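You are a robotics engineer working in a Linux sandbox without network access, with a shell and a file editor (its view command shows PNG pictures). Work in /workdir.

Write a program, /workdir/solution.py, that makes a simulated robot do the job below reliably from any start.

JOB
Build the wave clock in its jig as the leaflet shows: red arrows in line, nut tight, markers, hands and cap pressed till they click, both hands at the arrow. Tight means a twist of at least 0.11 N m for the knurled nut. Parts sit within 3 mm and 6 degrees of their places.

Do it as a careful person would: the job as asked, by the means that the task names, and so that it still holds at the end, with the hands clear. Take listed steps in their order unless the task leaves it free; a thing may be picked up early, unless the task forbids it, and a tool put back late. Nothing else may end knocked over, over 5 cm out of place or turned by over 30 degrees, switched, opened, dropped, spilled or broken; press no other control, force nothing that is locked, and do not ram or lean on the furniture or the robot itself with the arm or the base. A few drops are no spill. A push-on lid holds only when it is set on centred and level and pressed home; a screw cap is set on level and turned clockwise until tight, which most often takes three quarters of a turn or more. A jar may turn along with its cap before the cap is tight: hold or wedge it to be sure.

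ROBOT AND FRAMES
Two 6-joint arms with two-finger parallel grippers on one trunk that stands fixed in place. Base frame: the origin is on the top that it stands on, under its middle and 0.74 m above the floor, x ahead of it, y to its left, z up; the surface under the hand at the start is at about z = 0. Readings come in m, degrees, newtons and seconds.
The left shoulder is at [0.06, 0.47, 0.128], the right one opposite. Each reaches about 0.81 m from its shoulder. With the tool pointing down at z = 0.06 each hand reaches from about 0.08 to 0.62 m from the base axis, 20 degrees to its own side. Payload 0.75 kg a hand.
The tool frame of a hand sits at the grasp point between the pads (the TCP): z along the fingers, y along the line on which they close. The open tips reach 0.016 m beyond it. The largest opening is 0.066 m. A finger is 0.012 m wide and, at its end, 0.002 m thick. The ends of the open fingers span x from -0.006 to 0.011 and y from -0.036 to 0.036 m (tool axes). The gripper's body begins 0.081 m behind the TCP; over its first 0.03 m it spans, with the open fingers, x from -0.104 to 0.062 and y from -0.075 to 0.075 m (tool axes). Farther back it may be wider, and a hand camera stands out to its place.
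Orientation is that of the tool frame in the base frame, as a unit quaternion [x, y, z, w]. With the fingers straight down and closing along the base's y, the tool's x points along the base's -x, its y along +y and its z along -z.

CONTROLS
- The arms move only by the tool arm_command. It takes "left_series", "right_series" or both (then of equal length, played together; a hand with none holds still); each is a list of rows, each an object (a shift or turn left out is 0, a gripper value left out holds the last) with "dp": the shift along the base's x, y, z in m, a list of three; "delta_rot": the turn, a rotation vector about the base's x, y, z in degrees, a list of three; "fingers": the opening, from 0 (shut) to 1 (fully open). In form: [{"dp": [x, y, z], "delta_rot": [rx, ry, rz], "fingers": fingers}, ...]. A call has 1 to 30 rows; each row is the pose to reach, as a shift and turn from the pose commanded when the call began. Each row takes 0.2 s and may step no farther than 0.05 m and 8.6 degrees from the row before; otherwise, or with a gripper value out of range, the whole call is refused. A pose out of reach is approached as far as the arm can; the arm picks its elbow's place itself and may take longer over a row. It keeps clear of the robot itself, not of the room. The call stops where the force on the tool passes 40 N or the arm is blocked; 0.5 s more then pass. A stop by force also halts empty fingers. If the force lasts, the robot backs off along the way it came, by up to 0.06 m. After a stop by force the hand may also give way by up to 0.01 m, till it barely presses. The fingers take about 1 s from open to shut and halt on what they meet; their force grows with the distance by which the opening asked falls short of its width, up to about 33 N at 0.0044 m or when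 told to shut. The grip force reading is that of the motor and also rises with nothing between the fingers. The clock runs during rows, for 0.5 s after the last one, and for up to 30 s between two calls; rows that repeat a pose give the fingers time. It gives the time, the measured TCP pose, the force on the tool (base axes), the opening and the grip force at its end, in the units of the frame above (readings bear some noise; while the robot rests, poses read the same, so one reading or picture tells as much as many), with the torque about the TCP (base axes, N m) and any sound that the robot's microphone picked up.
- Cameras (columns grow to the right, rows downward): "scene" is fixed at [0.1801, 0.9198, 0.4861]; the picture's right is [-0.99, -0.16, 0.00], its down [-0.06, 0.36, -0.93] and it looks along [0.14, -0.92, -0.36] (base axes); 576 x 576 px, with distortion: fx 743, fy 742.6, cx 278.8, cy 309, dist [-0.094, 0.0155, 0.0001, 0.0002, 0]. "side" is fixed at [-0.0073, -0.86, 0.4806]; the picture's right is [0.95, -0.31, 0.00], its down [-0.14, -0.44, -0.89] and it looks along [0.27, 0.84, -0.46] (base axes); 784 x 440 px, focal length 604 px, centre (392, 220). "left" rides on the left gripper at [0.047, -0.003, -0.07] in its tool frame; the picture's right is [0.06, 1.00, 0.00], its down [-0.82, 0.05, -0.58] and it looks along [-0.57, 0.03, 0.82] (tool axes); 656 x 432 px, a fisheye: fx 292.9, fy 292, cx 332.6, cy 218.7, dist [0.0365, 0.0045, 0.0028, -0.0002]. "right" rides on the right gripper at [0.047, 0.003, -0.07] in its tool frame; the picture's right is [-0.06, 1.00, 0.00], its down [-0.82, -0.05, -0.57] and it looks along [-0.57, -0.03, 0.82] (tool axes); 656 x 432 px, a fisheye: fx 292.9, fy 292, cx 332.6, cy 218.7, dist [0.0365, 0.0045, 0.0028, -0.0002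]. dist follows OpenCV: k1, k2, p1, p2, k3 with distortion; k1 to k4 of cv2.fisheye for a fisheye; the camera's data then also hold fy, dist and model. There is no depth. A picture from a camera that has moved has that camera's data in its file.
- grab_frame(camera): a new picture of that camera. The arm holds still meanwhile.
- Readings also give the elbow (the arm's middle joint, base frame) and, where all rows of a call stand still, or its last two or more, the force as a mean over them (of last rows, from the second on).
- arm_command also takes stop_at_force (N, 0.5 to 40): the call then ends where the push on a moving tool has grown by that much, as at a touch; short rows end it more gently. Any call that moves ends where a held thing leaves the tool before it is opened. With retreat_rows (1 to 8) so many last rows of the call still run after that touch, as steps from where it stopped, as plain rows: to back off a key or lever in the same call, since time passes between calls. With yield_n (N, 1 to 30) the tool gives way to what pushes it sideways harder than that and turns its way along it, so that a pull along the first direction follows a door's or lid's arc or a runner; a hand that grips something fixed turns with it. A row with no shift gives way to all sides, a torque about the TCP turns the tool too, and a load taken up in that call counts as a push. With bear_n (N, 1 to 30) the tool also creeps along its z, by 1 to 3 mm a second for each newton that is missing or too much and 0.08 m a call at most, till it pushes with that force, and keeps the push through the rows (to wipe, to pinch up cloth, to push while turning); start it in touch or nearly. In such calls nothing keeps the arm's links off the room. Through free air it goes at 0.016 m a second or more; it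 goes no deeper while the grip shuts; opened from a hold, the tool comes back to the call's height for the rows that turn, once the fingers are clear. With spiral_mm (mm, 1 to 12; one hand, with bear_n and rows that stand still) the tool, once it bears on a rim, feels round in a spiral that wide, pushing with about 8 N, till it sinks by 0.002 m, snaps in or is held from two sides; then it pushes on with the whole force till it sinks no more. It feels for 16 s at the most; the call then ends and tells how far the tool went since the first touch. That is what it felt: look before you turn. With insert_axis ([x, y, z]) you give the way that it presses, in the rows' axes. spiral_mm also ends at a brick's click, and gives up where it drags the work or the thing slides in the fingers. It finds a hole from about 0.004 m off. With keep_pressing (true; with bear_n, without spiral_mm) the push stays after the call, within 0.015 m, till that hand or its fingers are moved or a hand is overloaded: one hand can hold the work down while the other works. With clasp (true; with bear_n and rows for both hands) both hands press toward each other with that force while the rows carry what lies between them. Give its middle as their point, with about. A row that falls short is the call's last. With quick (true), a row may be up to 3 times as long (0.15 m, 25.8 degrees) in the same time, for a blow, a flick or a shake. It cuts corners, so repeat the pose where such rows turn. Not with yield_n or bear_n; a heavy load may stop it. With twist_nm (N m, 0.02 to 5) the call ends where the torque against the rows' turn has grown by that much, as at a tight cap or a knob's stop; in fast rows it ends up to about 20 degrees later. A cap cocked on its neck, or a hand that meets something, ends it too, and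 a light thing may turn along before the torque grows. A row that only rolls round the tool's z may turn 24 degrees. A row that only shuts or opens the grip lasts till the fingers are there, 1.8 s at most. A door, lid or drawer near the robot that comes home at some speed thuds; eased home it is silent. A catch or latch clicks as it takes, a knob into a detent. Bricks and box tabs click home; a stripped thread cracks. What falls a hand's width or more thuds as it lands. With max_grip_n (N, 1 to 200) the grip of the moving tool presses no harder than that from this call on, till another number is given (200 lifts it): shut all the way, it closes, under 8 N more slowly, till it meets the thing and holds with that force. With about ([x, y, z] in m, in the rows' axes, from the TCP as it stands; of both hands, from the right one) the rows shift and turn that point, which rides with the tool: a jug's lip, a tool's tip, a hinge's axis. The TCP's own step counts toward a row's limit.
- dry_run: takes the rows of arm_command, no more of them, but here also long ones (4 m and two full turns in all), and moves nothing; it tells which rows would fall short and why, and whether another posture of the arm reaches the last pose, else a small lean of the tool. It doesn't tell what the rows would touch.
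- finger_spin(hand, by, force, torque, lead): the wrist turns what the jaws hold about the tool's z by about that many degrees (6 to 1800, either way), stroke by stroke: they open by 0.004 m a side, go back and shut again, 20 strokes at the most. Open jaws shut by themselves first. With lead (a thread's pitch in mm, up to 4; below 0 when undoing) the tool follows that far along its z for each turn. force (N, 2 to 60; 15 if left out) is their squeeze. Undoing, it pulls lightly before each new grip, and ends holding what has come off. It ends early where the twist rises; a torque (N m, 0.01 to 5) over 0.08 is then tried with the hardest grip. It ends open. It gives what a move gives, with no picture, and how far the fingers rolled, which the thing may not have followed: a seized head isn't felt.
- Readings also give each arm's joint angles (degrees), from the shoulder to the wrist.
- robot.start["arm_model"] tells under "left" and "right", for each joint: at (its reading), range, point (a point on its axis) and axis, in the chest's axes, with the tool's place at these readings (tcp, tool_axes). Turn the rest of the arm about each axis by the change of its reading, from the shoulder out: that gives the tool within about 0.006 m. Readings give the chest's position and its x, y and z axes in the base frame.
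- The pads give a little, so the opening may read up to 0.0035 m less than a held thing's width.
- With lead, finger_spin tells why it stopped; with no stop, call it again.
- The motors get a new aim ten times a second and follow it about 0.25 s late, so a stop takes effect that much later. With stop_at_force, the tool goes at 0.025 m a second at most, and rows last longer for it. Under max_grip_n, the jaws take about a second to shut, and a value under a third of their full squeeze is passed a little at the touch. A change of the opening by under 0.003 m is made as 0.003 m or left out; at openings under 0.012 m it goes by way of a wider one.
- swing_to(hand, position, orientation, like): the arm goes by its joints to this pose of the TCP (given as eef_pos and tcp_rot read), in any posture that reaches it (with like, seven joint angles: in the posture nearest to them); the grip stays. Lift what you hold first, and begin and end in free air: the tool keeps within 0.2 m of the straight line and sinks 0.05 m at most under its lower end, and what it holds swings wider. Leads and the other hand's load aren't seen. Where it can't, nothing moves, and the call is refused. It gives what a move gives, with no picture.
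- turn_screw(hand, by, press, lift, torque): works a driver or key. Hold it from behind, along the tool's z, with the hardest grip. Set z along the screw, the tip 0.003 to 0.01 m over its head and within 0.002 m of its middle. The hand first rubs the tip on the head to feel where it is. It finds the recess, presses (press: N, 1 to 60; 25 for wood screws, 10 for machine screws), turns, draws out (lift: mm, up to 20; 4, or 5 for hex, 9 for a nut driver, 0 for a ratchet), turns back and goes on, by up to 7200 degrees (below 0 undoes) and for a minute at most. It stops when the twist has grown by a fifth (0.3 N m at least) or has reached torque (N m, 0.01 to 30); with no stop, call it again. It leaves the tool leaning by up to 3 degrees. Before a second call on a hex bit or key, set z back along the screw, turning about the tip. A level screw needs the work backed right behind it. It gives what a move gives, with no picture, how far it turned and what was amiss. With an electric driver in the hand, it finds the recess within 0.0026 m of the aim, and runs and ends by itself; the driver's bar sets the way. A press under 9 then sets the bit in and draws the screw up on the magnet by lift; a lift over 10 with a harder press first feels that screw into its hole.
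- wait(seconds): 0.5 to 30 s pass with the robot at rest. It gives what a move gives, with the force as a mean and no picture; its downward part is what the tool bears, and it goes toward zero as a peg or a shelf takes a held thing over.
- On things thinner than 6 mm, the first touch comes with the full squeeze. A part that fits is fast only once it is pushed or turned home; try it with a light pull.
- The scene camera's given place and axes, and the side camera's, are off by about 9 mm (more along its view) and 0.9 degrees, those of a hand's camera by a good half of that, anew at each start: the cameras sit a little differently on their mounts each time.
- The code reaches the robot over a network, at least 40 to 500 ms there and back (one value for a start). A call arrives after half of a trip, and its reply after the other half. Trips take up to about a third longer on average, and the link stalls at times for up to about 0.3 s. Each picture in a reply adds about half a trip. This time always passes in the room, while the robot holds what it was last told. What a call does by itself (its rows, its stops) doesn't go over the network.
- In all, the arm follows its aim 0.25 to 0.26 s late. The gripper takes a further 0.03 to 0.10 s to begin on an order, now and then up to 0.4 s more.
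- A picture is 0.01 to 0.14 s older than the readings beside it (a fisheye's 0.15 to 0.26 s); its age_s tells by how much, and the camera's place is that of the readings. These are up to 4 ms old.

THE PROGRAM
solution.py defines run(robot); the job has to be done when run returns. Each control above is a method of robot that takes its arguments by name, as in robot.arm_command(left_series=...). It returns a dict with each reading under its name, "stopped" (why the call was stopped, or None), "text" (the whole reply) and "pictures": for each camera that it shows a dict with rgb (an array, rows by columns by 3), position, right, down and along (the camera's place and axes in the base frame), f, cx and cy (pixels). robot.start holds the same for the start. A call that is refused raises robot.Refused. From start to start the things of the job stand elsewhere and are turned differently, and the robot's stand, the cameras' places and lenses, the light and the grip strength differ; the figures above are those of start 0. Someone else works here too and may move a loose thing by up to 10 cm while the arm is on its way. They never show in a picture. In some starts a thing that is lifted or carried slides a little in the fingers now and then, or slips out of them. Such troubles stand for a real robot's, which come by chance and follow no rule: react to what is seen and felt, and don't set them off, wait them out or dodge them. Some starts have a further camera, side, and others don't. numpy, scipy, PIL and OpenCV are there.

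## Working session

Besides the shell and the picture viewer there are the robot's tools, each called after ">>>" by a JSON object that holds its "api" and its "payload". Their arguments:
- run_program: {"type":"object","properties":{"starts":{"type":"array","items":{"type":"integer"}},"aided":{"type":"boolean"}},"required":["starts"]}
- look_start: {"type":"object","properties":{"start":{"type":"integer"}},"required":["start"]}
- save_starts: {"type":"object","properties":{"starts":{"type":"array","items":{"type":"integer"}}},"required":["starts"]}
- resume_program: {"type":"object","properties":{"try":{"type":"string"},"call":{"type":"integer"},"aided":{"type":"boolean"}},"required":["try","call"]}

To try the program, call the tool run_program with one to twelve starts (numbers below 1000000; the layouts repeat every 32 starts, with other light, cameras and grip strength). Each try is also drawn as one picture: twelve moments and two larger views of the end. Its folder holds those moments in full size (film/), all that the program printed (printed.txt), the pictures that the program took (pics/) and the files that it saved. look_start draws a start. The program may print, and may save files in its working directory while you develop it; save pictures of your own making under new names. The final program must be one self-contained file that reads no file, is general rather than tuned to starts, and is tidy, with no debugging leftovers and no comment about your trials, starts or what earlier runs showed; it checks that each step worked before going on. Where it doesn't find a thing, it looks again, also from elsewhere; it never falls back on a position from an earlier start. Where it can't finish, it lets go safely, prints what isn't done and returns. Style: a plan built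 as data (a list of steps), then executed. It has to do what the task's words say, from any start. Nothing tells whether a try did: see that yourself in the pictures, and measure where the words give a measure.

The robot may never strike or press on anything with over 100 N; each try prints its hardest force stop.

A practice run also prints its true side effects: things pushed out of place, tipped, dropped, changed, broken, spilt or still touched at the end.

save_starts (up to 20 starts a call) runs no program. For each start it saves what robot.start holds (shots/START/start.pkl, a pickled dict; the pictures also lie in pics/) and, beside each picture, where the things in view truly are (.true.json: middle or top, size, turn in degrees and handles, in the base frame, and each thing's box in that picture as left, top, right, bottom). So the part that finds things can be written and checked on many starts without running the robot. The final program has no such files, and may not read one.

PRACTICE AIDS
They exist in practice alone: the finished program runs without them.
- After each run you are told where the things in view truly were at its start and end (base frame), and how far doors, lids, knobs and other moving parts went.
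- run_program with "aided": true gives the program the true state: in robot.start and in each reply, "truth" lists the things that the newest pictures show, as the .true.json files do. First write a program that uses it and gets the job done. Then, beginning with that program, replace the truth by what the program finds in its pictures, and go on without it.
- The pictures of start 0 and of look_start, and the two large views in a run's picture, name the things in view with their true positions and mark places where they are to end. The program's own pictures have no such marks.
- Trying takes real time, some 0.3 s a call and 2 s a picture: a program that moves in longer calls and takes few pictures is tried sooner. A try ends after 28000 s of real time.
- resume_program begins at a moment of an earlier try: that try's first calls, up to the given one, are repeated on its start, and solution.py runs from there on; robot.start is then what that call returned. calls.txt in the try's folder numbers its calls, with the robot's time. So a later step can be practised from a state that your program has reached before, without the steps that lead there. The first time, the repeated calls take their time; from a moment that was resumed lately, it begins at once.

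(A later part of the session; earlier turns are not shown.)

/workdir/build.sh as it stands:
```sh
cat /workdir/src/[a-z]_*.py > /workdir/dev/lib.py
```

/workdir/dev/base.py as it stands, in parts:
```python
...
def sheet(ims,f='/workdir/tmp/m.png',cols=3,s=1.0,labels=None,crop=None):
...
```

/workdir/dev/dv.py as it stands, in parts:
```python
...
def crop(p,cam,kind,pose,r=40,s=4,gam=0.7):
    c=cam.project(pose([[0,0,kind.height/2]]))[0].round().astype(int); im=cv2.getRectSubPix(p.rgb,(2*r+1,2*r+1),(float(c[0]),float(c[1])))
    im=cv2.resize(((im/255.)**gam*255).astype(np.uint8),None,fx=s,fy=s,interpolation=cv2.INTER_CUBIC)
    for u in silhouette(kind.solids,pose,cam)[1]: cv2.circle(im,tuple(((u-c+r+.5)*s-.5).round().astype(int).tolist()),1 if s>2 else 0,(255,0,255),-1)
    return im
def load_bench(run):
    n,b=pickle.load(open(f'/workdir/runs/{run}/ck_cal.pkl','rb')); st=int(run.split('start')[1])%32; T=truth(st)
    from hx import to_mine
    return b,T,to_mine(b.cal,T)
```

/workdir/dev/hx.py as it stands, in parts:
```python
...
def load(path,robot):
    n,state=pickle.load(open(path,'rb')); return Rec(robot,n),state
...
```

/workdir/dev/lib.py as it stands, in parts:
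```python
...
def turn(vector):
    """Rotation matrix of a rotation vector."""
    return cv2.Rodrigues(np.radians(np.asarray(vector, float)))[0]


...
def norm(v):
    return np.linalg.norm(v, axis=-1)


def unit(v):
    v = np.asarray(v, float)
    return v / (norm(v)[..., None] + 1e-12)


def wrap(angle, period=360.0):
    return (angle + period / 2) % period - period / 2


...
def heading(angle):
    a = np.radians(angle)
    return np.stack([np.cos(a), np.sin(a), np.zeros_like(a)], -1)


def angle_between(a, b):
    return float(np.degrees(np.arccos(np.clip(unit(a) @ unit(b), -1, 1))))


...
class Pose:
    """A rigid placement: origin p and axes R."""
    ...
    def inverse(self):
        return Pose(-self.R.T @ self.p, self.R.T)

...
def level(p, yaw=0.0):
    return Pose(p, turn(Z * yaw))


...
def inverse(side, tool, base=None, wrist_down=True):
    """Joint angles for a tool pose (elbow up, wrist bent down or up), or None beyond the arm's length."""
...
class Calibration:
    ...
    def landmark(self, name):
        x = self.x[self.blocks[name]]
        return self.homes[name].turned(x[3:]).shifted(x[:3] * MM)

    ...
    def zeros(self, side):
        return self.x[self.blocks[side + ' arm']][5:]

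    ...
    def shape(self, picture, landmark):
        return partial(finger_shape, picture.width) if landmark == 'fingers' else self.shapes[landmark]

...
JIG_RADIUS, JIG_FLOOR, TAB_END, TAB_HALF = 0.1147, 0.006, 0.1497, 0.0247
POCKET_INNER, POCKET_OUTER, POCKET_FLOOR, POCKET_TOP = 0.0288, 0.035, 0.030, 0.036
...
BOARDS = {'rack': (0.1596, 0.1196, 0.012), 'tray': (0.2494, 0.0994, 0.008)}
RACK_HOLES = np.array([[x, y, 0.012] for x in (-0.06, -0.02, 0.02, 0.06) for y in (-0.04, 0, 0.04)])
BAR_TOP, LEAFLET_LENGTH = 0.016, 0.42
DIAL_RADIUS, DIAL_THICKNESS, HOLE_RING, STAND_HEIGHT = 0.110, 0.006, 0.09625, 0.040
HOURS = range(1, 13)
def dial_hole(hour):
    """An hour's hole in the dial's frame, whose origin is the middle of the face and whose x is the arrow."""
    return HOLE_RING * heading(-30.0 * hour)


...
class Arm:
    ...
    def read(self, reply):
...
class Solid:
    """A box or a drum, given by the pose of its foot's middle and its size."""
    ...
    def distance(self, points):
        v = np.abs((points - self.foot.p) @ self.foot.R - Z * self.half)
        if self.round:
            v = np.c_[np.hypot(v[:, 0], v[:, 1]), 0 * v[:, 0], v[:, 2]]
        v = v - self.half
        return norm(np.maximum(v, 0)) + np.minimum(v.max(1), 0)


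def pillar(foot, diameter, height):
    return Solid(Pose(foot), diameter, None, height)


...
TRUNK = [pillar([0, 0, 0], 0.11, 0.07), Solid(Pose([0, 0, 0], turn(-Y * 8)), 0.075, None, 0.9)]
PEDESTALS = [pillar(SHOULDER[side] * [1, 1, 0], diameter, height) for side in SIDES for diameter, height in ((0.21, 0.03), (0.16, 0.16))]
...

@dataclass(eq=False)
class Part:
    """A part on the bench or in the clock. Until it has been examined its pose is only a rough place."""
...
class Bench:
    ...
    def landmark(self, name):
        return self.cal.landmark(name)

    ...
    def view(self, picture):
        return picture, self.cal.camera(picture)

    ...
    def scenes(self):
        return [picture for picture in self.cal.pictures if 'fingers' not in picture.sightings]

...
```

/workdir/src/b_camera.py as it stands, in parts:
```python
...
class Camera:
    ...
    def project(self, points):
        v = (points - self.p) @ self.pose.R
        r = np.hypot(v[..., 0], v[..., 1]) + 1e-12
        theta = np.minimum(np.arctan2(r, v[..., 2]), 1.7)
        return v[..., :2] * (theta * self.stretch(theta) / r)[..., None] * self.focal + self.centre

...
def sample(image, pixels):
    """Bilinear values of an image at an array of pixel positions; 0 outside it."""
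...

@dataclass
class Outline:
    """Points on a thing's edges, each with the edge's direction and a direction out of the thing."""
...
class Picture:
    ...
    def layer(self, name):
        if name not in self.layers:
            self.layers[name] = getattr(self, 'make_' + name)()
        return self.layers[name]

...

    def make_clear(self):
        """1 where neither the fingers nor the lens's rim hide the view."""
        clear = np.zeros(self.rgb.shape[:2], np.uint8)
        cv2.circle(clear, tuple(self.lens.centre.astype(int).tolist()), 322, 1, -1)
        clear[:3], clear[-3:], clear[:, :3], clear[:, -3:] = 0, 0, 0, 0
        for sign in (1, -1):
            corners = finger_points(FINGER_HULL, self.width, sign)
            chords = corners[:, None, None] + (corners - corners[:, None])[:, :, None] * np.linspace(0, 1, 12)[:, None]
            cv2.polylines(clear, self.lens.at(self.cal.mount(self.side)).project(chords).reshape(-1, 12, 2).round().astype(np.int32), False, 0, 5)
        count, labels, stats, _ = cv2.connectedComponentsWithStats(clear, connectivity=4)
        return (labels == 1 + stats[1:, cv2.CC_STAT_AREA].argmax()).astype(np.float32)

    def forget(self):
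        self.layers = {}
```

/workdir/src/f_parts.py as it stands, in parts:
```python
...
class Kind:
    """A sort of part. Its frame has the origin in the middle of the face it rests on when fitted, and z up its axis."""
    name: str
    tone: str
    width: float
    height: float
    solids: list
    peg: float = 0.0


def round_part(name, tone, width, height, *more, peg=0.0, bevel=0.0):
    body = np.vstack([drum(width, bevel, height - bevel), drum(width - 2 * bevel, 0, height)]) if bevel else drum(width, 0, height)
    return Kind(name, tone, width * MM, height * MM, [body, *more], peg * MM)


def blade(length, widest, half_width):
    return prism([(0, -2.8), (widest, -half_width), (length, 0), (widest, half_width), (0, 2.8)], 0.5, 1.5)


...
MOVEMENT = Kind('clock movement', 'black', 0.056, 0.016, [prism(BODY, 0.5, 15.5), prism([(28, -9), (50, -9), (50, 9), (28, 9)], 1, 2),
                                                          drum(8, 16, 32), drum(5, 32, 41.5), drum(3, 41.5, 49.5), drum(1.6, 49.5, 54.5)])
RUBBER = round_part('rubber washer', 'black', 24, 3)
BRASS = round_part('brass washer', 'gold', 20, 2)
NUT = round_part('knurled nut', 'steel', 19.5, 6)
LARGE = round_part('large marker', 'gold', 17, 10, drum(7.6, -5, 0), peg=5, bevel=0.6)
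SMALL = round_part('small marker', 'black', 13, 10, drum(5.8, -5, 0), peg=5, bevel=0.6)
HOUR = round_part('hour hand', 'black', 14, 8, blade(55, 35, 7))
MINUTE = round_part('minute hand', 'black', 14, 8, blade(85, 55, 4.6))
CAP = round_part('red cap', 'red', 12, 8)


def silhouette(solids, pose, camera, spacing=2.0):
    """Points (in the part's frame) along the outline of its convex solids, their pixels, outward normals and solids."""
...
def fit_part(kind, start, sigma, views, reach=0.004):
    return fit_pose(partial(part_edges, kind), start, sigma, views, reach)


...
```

```bash
cd /workdir; python3 - <<'E'
s=open('src/b_camera.py').read()
s=s.replace('''    def make_clear(self):''','''    def make_black(self):
        red, blue = self.layer('hue').transpose(2, 0, 1)
        return ((self.layer('smooth').mean(2) < 0.05) & (red > -0.3) & (red < 0.45) & (blue > -0.55) & (blue < 0.5)).astype(np.float32)

    def make_gold(self):
        red, blue = self.layer('hue').transpose(2, 0, 1)
        gleam = (red > -0.25) & (blue < -0.4) & (red + 0.25 * blue < -0.17)
        return np.maximum((blue < -1.95) & (red < 1.1), 0.7 * gleam).astype(np.float32)

    def make_steel(self):
        red, blue = self.layer('hue').transpose(2, 0, 1)
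        return ((self.layer('smooth').mean(2) > 0.04) & (red > -0.25) & (red < 0.3) & (blue > -0.5) & (blue < 0.3)).astype(np.float32)

    def make_red(self):
        red, blue = self.layer('hue').transpose(2, 0, 1)
        return ((red > 1.2) & (red - blue > 1.2) & (blue > -0.9)).astype(np.float32)

    def make_clear(self):''')
open('src/b_camera.py','w').write(s)
s=open('src/f_parts.py').read()
s=s.replace('''CAP = round_part('red cap', 'red', 12, 8)
''','''CAP = round_part('red cap', 'red', 12, 8)
KIT = {MOVEMENT: 1, MINUTE: 1, HOUR: 1, RUBBER: 1, BRASS: 1, NUT: 1, CAP: 1, LARGE: 4, SMALL: 8}
POINTED = (MOVEMENT, HOUR, MINUTE)
''').replace("@dataclass\nclass Kind:","@dataclass(eq=False)\nclass Kind:")
s=s.replace('''    peg: float = 0.0

''','''    peg: float = 0.0

    def middle(self, pose):
        return pose([0, 0, self.height / 2])

    def resting(self, place, R):
        """The pose, with these axes, in which it rests on a surface with its middle over the place."""
        offset = R @ [0, 0, self.height / 2]
        return Pose([*(place - offset)[:2], place[2] - (np.vstack(self.solids) @ R[2]).min()], R)

''',1)
open('src/f_parts.py','w').write(s)
E
cat > src/i_stock.py <<'E'


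# ---------------------------------------------------------------- finding the parts

CELL = 0.002


def likeness(kind, pose, views):
    """How much more of a part's colour the views show inside its outline than around it."""
    scores = []
    for picture, camera in views:
        hulls = [cv2.convexHull(camera.project(pose(solid)).astype(np.float32))[:, 0] for solid in kind.solids[:1 if kind is MOVEMENT else None]]
        corner = np.vstack(hulls).min(0).round() - 10
        width, height = np.minimum(np.vstack(hulls).max(0) - corner + 10, 700).astype(int)
        inside = np.zeros((height, width), np.uint8)
        for hull in hulls:
            cv2.fillConvexPoly(inside, ((hull - corner) * 16).round().astype(np.int32), 1, cv2.LINE_8, 4)
        away = cv2.distanceTransform(1 - inside, cv2.DIST_L2, 3)
        pixels = np.dstack(np.meshgrid(np.arange(width), np.arange(height))) + corner
        tone, clear = sample(picture.layer(kind.tone), pixels), sample(picture.layer('clear'), pixels) > 0.99
        inner, ring = clear & (inside > 0), clear & (away > 1.2) & (away < 5)
        if inner.sum() > 20 and ring.sum() > 20:
            scores.append(tone[inner].mean() - tone[ring].mean())
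    return float(np.mean(scores)) if scores else 0.0


def footprint(kind, yaw):
    """A filter that answers to a part's shape, seen from above, in a map of its colour."""
    solids = kind.solids[:2 if kind in (HOUR, MINUTE) else 1]
    reach = int(max(norm(solid[:, :2]).max() for solid in solids) / CELL) + 6
    inside = np.zeros((2 * reach + 1,) * 2, np.uint8)
    for solid in solids:
        cv2.fillConvexPoly(inside, cv2.convexHull(((level([0, 0, 0], yaw)(solid)[:, 1::-1] / CELL + reach) * 16).astype(np.int32)), 1, cv2.LINE_8, 4)
    away = cv2.distanceTransform(1 - inside, cv2.DIST_L2, 3)
    ring = (away > 1.5) & (away < 4)
    return (inside / inside.sum() - ring / ring.sum()).astype(np.float32)


def attitudes_at_rest(kind, yaw):
    """The ways in which a part can lie."""
    if kind is MOVEMENT:
        return [turn(Z * (yaw + k)) for k in (0, 90, 180, 270)]
    if kind in POINTED:
        return [turn(Z * yaw), turn(Z * yaw) @ turn(X * 180) @ turn(Y * -np.degrees(0.0065 / kind.solids[1][:, 0].max()))]
    tilts = {LARGE: (45, 90), SMALL: (53, 90), CAP: (90,), NUT: (90,)}.get(kind, ())
    return [np.eye(3)] + [turn(X * 180)] * bool(kind.peg) + [turn(Z * k) @ turn(Y * tilt) for tilt in tilts for k in range(0, 360 if kind.peg else 180, 45)]


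class Stock(Bench):
    """The bench with its loose parts."""

    def floor(self, points):
        """The height of the surface, parts aside, under each point."""
        jig = self.landmark('jig')
        tops = [Solid(jig, 2 * JIG_RADIUS, None, JIG_FLOOR), Solid(jig @ level([0.008, 0, 0]), 0.096, 0.08, POCKET_FLOOR)]
        tops += [Solid(self.landmark(name), *size) for name, size in BOARDS.items()]
        if self.dial and self.dial.tilt < 3:
            tops.append(pillar(self.dial.p * [1, 1, 0], 2 * DIAL_RADIUS, self.dial.p[2]))
        flat = np.reshape(points, (-1, 3)) * [1, 1, 0] + Z * 0.003
        return np.max([(top.distance(flat) < 0) * 2 * top.half[2] for top in tops], axis=0).reshape(np.shape(points)[:-1])

    def on_board(self, name, point):
        return Solid(self.landmark(name), *BOARDS[name]).distance(point[None] * [1, 1, 0] + Z * 0.003)[0] < 0

    def best_views(self, pictures, point, count=3):
        """The nearest views of a point that differ in direction."""
        chosen = []
        for picture, camera in sorted(map(self.view, pictures), key=lambda view: norm(view[1].p - point)):
            around = camera.project(point + 0.008 * heading(np.arange(0, 360, 90.0)))
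            sight = unit(camera.p - point)
            if sample(picture.layer('clear'), around).min() > 0.99 and sight[2] > 0.45 and all(angle_between(sight, c.p - point) > 10 for _, c in chosen):
                chosen.append((picture, camera))
        return chosen[:count]

    def examine(self, kind, place, yaw, pictures, known=None):
        """The pose in which a part of this kind best explains the pictures of a place, and how well, from 0 to 1."""
        place = np.array([*place[:2], self.floor(place)])
        views = self.best_views(pictures, place + Z * 0.008)
        if not views:
            return 0.0, None
        starts = [kind.resting(place, R) for R in attitudes_at_rest(kind, yaw)]
        if self.on_board('tray', place):
            starts.append(level([*place[:2], BAR_TOP], yaw))
        holes = list(self.landmark('rack')(RACK_HOLES)) + [self.dial(dial_hole(hour)) for hour in HOURS]
        starts += [Pose(hole) for hole in holes if kind.peg and norm((hole - place)[:2]) < 0.006]
        starts = sorted(starts, key=lambda start: -likeness(kind, start, views))[:7] + [known] * bool(known)
        best = (0.0, None)
        for start in starts:
            upright = abs(start.R[2, 2]) > 0.99
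            fit = fit_part(kind, start, (4, 4, 0.15, 0.3, 0.3, 15 if kind in POINTED or not upright else 0.01), views, 0.005)
            best = max(best, ((fit.support + likeness(kind, fit.pose, views)) / 2 + 0.02 * upright, fit.pose), key=lambda pair: pair[0])
        return best

    def tone_maps(self, pictures, cells):
        """For each colour, the share of the pictures that show it just above each cell."""
        cells = cells + Z * (self.floor(cells) + 0.006)[..., None]
        totals, count = {kind.tone: np.zeros(cells.shape[:2], np.float32) for kind in KIT}, np.zeros(cells.shape[:2], np.float32)
        for picture, camera in map(self.view, pictures):
            pixels, sight = camera.project(cells), camera.p - cells
            weight = sample(picture.layer('clear'), pixels) * (sight[..., 2] > 0.55 * norm(sight)) * (norm(sight) < 0.45)
            count += weight
            for tone, total in totals.items():
                total += weight * sample(picture.layer(tone), pixels)
        flat = cells.reshape(-1, 3)
        taken = np.min([solid.distance(flat) for solid in TRUNK + PEDESTALS], axis=0) < 0.002
        if self.leaflet:
            x, y, _ = self.leaflet.inverse()(flat).T
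            taken |= (x > -0.005) & (np.abs(y) < LEAFLET_LENGTH / 2 + 0.02)
        return {tone: total / np.maximum(count, 1) * ~taken.reshape(count.shape) for tone, total in totals.items()}

    def take_stock(self, pictures, centre=(0.3, 0.0), radius=0.62):
        """Brings the list of loose parts within a radius of a centre up to date with the pictures."""
        def within(part):
            return not part.fitted and norm(part.pose.p[:2] - centre[:2]) < radius

        def blank(part):
            for solid in part.solids():
                near = norm(cells[..., :2] - solid.foot.p[:2]) < 2 * norm(solid.half) + 0.01
                points = cells[near] + Z * solid.foot(Z * solid.half)[2]
                for tones in maps.values():
                    tones[near] *= solid.distance(points) > 0.0025

        xs, ys = (np.arange(max(c - radius - 0.03, low), min(c + radius + 0.03, high), CELL) for c, low, high in zip(centre, (-0.1, -0.62), (0.74, 0.56)))
        cells = np.stack(np.meshgrid(xs, ys, [0], indexing='ij'), -1)[:, :, 0]
        maps, former = self.tone_maps(pictures, cells), [part for part in self.parts if within(part)]
        self.parts = [part for part in self.parts if not within(part)]
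        for part in former:
            score, pose = self.examine(part.kind, part.kind.middle(part.pose), part.pose.yaw, pictures, part.pose)
            if score > 0.45 or pose is None:
                part.pose = pose or part.pose
                self.parts.append(part)
        for part in self.parts:
            blank(part)
        for kind, count in KIT.items():
            yaws = range(0, 90, 10) if kind is MOVEMENT else range(0, 360, 6) if kind in POINTED else [0]
            if sum(part.kind is kind for part in self.parts) >= count and radius > 0.3:
                continue
            answers = np.array([cv2.filter2D(maps[kind.tone], -1, footprint(kind, yaw), borderType=cv2.BORDER_CONSTANT) for yaw in yaws])
            peaks = answers.max(0) * (norm(cells[..., :2] - centre[:2]) < radius)
            for _ in range(count + 4):
                at = np.unravel_index(peaks.argmax(), peaks.shape)
                if peaks[at] < 0.28 or sum(part.kind is kind for part in self.parts) >= count:
                    break
                peaks *= norm(cells - cells[at]) > 0.9 * kind.width
                score, pose = self.examine(kind, cells[at], yaws[answers[:, at[0], at[1]].argmax()], pictures)
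                if DEBUG: print('   ', kind.name, cells[at][:2].round(3), answers[:, at[0], at[1]].max().round(2), round(score, 2))
                if score > 0.45 and all(norm(kind.middle(pose) - part.kind.middle(part.pose)) > 0.008 for part in self.parts):
                    self.parts.append(Part(kind, pose))
                    blank(self.parts[-1])


DEBUG = False
E
sh build.sh; cat > dev/s2.py <<'E'
from dv import *
import sys
lib.DEBUG=len(sys.argv)>1
names={'clock movement':MOVEMENT,'rubber washer':RUBBER,'brass washer':BRASS,'knurled nut':NUT,'large hour marker':LARGE,'small hour marker':SMALL}
ims=[];lab=[]
for run in sys.argv[1:] or ('019_start28','019_start6','019_start19','019_start4'):
    b,T,F=load_bench(run); b.__class__=Stock; t=time.time(); P=b.survey+b.scenes(); b.take_stock(P); print(run,'%.1f s'%(time.time()-t),{k.name:sum(p.kind is k for p in b.parts) for k in KIT if sum(p.kind is k for p in b.parts)!=KIT[k]})
    out=[]
    for t in T:
        if t['name'] not in names: continue
        k=names[t['name']]; c=F(t['centre']); C=[p for p in b.parts if p.kind is k]
        def cen(p): v=np.vstack(k.solids); return p.pose((v.min(0)+v.max(0))/2)
        if not C: out.append(k.name+' MISSING'); continue
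        p=min(C,key=lambda p:norm(cen(p)-c)); e=(cen(p)-c)*1000
        if norm(e)>1.6 or abs(p.pose.tilt-t['tilt'])>5 or (k is MOVEMENT and abs(wrap(p.pose.yaw-t['yaw']-90))>2): out.append(f"{k.name} {c[:2].round(3)} e={e.round(1)} tilt {p.pose.tilt:.0f}/{t['tilt']} yaw {p.pose.yaw:.0f}/{t['yaw']}")
    print('  '+'\n  '.join(out))
    for p in b.parts:
        if p.kind in (CAP,HOUR,MINUTE) or p.pose.tilt>10 or p.pose.p[2]>0.03:
            v=b.best_views(P,p.pose.p+Z*.005)[0]; ims.append(crop(*v,p.kind,p.pose,*((100,1) if p.kind in POINTED else (25,4)))[:200,:200]); lab.append('%s %d z%.1f'%(p.kind.name[:5],p.pose.tilt,p.pose.p[2]*1000))
    for p in P: p.forget()
sheet(ims,cols=7,labels=lab)
E
cd dev; python3 - <<'E'
s=open('dv.py').read()
s=s.replace("n,b=pickle.load(open(f'/workdir/runs/{run}/ck_cal.pkl','rb'));","n,b=pickle.load(open(f'/workdir/runs/{run}/ck_cal.pkl','rb')); b.parts=[];")
open('dv.py','w').write(s)
E
python3 s2.py
```

```text
019_start28 6.2 s {'minute hand': 0, 'hour hand': 0, 'rubber washer': 0, 'small marker': 6}
  rubber washer MISSING
  large marker [ 0.038 -0.08 ] e=[ 0.2 -0.8  0. ] tilt 45/0 yaw 179/33.0
  small marker [ 0.129 -0.021] e=[209.7  51.4   5.5] tilt 0/0 yaw 0/-53.0
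  small marker [ 0.309 -0.114] e=[ -5.2 -98.8  -1.5] tilt 90/0 yaw 155/105.0
019_start6 5.7 s {'minute hand': 0, 'hour hand': 0, 'rubber washer': 0, 'small marker': 7}
  rubber washer MISSING
  knurled nut [ 0.414 -0.265] e=[-476.8 -133.9  -16. ] tilt 0/0 yaw -0/-90.0
  small marker [ 0.388 -0.087] e=[ 2.4  2.  -1.2] tilt 53/0 yaw -135/-11.0
  small marker [ 0.296 -0.17 ] e=[40.  -0.   0.4] tilt 0/0 yaw -0/-90.0
  small marker [ 0.296 -0.21 ] e=[-0.   0.   5.4] tilt 180/0 yaw 0/-90.0
019_start19 5.3 s {'minute hand': 0, 'hour hand': 0, 'rubber washer': 0, 'small marker': 4}
  rubber washer MISSING
  brass washer [ 0.355 -0.152] e=[-214.2   81.2  -16. ] tilt 0/0 yaw 0/-90.0
  large marker [ 0.14  -0.069] e=[-5.9 71.2 -0.5] tilt 0/0 yaw 0/-95.0
  small marker [ 0.237 -0.077] e=[  0.4 -79.7   5.5] tilt 180/0 yaw -0/-90.0
  small marker [ 0.237 -0.117] e=[  0.2 -39.7   5.5] tilt 180/0 yaw -0/-90.0
  small marker [ 0.237 -0.157] e=[-0.   0.3  5.5] tilt 180/0 yaw -0/-90.0
  small marker [ 0.277 -0.117] e=[ -1.  -39.1   5.5] tilt 0/0 yaw 0/-90.0
  small marker [ 0.277 -0.157] e=[-1.2  0.9  5.5] tilt 0/0 yaw 0/-90.0
019_start4 5.6 s {'minute hand': 0, 'hour hand': 0, 'rubber washer': 0}
  rubber washer MISSING
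  knurled nut [ 0.53  -0.271] e=[-142.5  550.    30. ] tilt 0/0 yaw 0/-62.0
  small marker [0.225 0.008] e=[ 114.8 -103.    -1.2] tilt 53/0 yaw 112/115.0
  small marker [ 0.34  -0.095] e=[-0.1  0.   0.8] tilt 53/91 yaw 112/-176.0
  small marker [ 0.356 -0.21 ] e=[  2.2 -40.    0.5] tilt 0/0 yaw 0/-87.0
```

```bash
cd /workdir; ls; wc -l src/*.py dev/*.py
```

```text
build.sh
dev
mont.py
pics
runs
shots
solution.py
src
start0
tmp
   147 src/a_geometry.py
   243 src/b_camera.py
   143 src/c_calibration.py
   147 src/d_landmarks.py
   154 src/e_arm.py
   128 src/f_parts.py
    59 src/g_room.py
   192 src/h_bench.py
   152 src/i_stock.py
    27 dev/an1.py
   111 dev/base.py
    61 dev/cal1.py
    35 dev/cal2.py
    11 dev/col1.py
    14 dev/conv.py
    25 dev/dv.py
    26 dev/feas.py
    53 dev/fing.py
     4 dev/g10.py
    18 dev/g11.py
    14 dev/g3.py
    21 dev/g4.py
    18 dev/g5.py
    28 dev/g6.py
     8 dev/g7.py
    22 dev/g8.py
    18 dev/g9.py
    20 dev/geo1.py
    90 dev/hx.py
    24 dev/id1.py
    70 dev/id2.py
     7 dev/id3.py
    17 dev/lag1.py
    17 dev/lay.py
  1365 dev/lib.py
   977 dev/lib_old.py
    18 dev/s1.py
    21 dev/s2.py
    33 dev/t1.py
    74 dev/t2.py
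  4612 total
```

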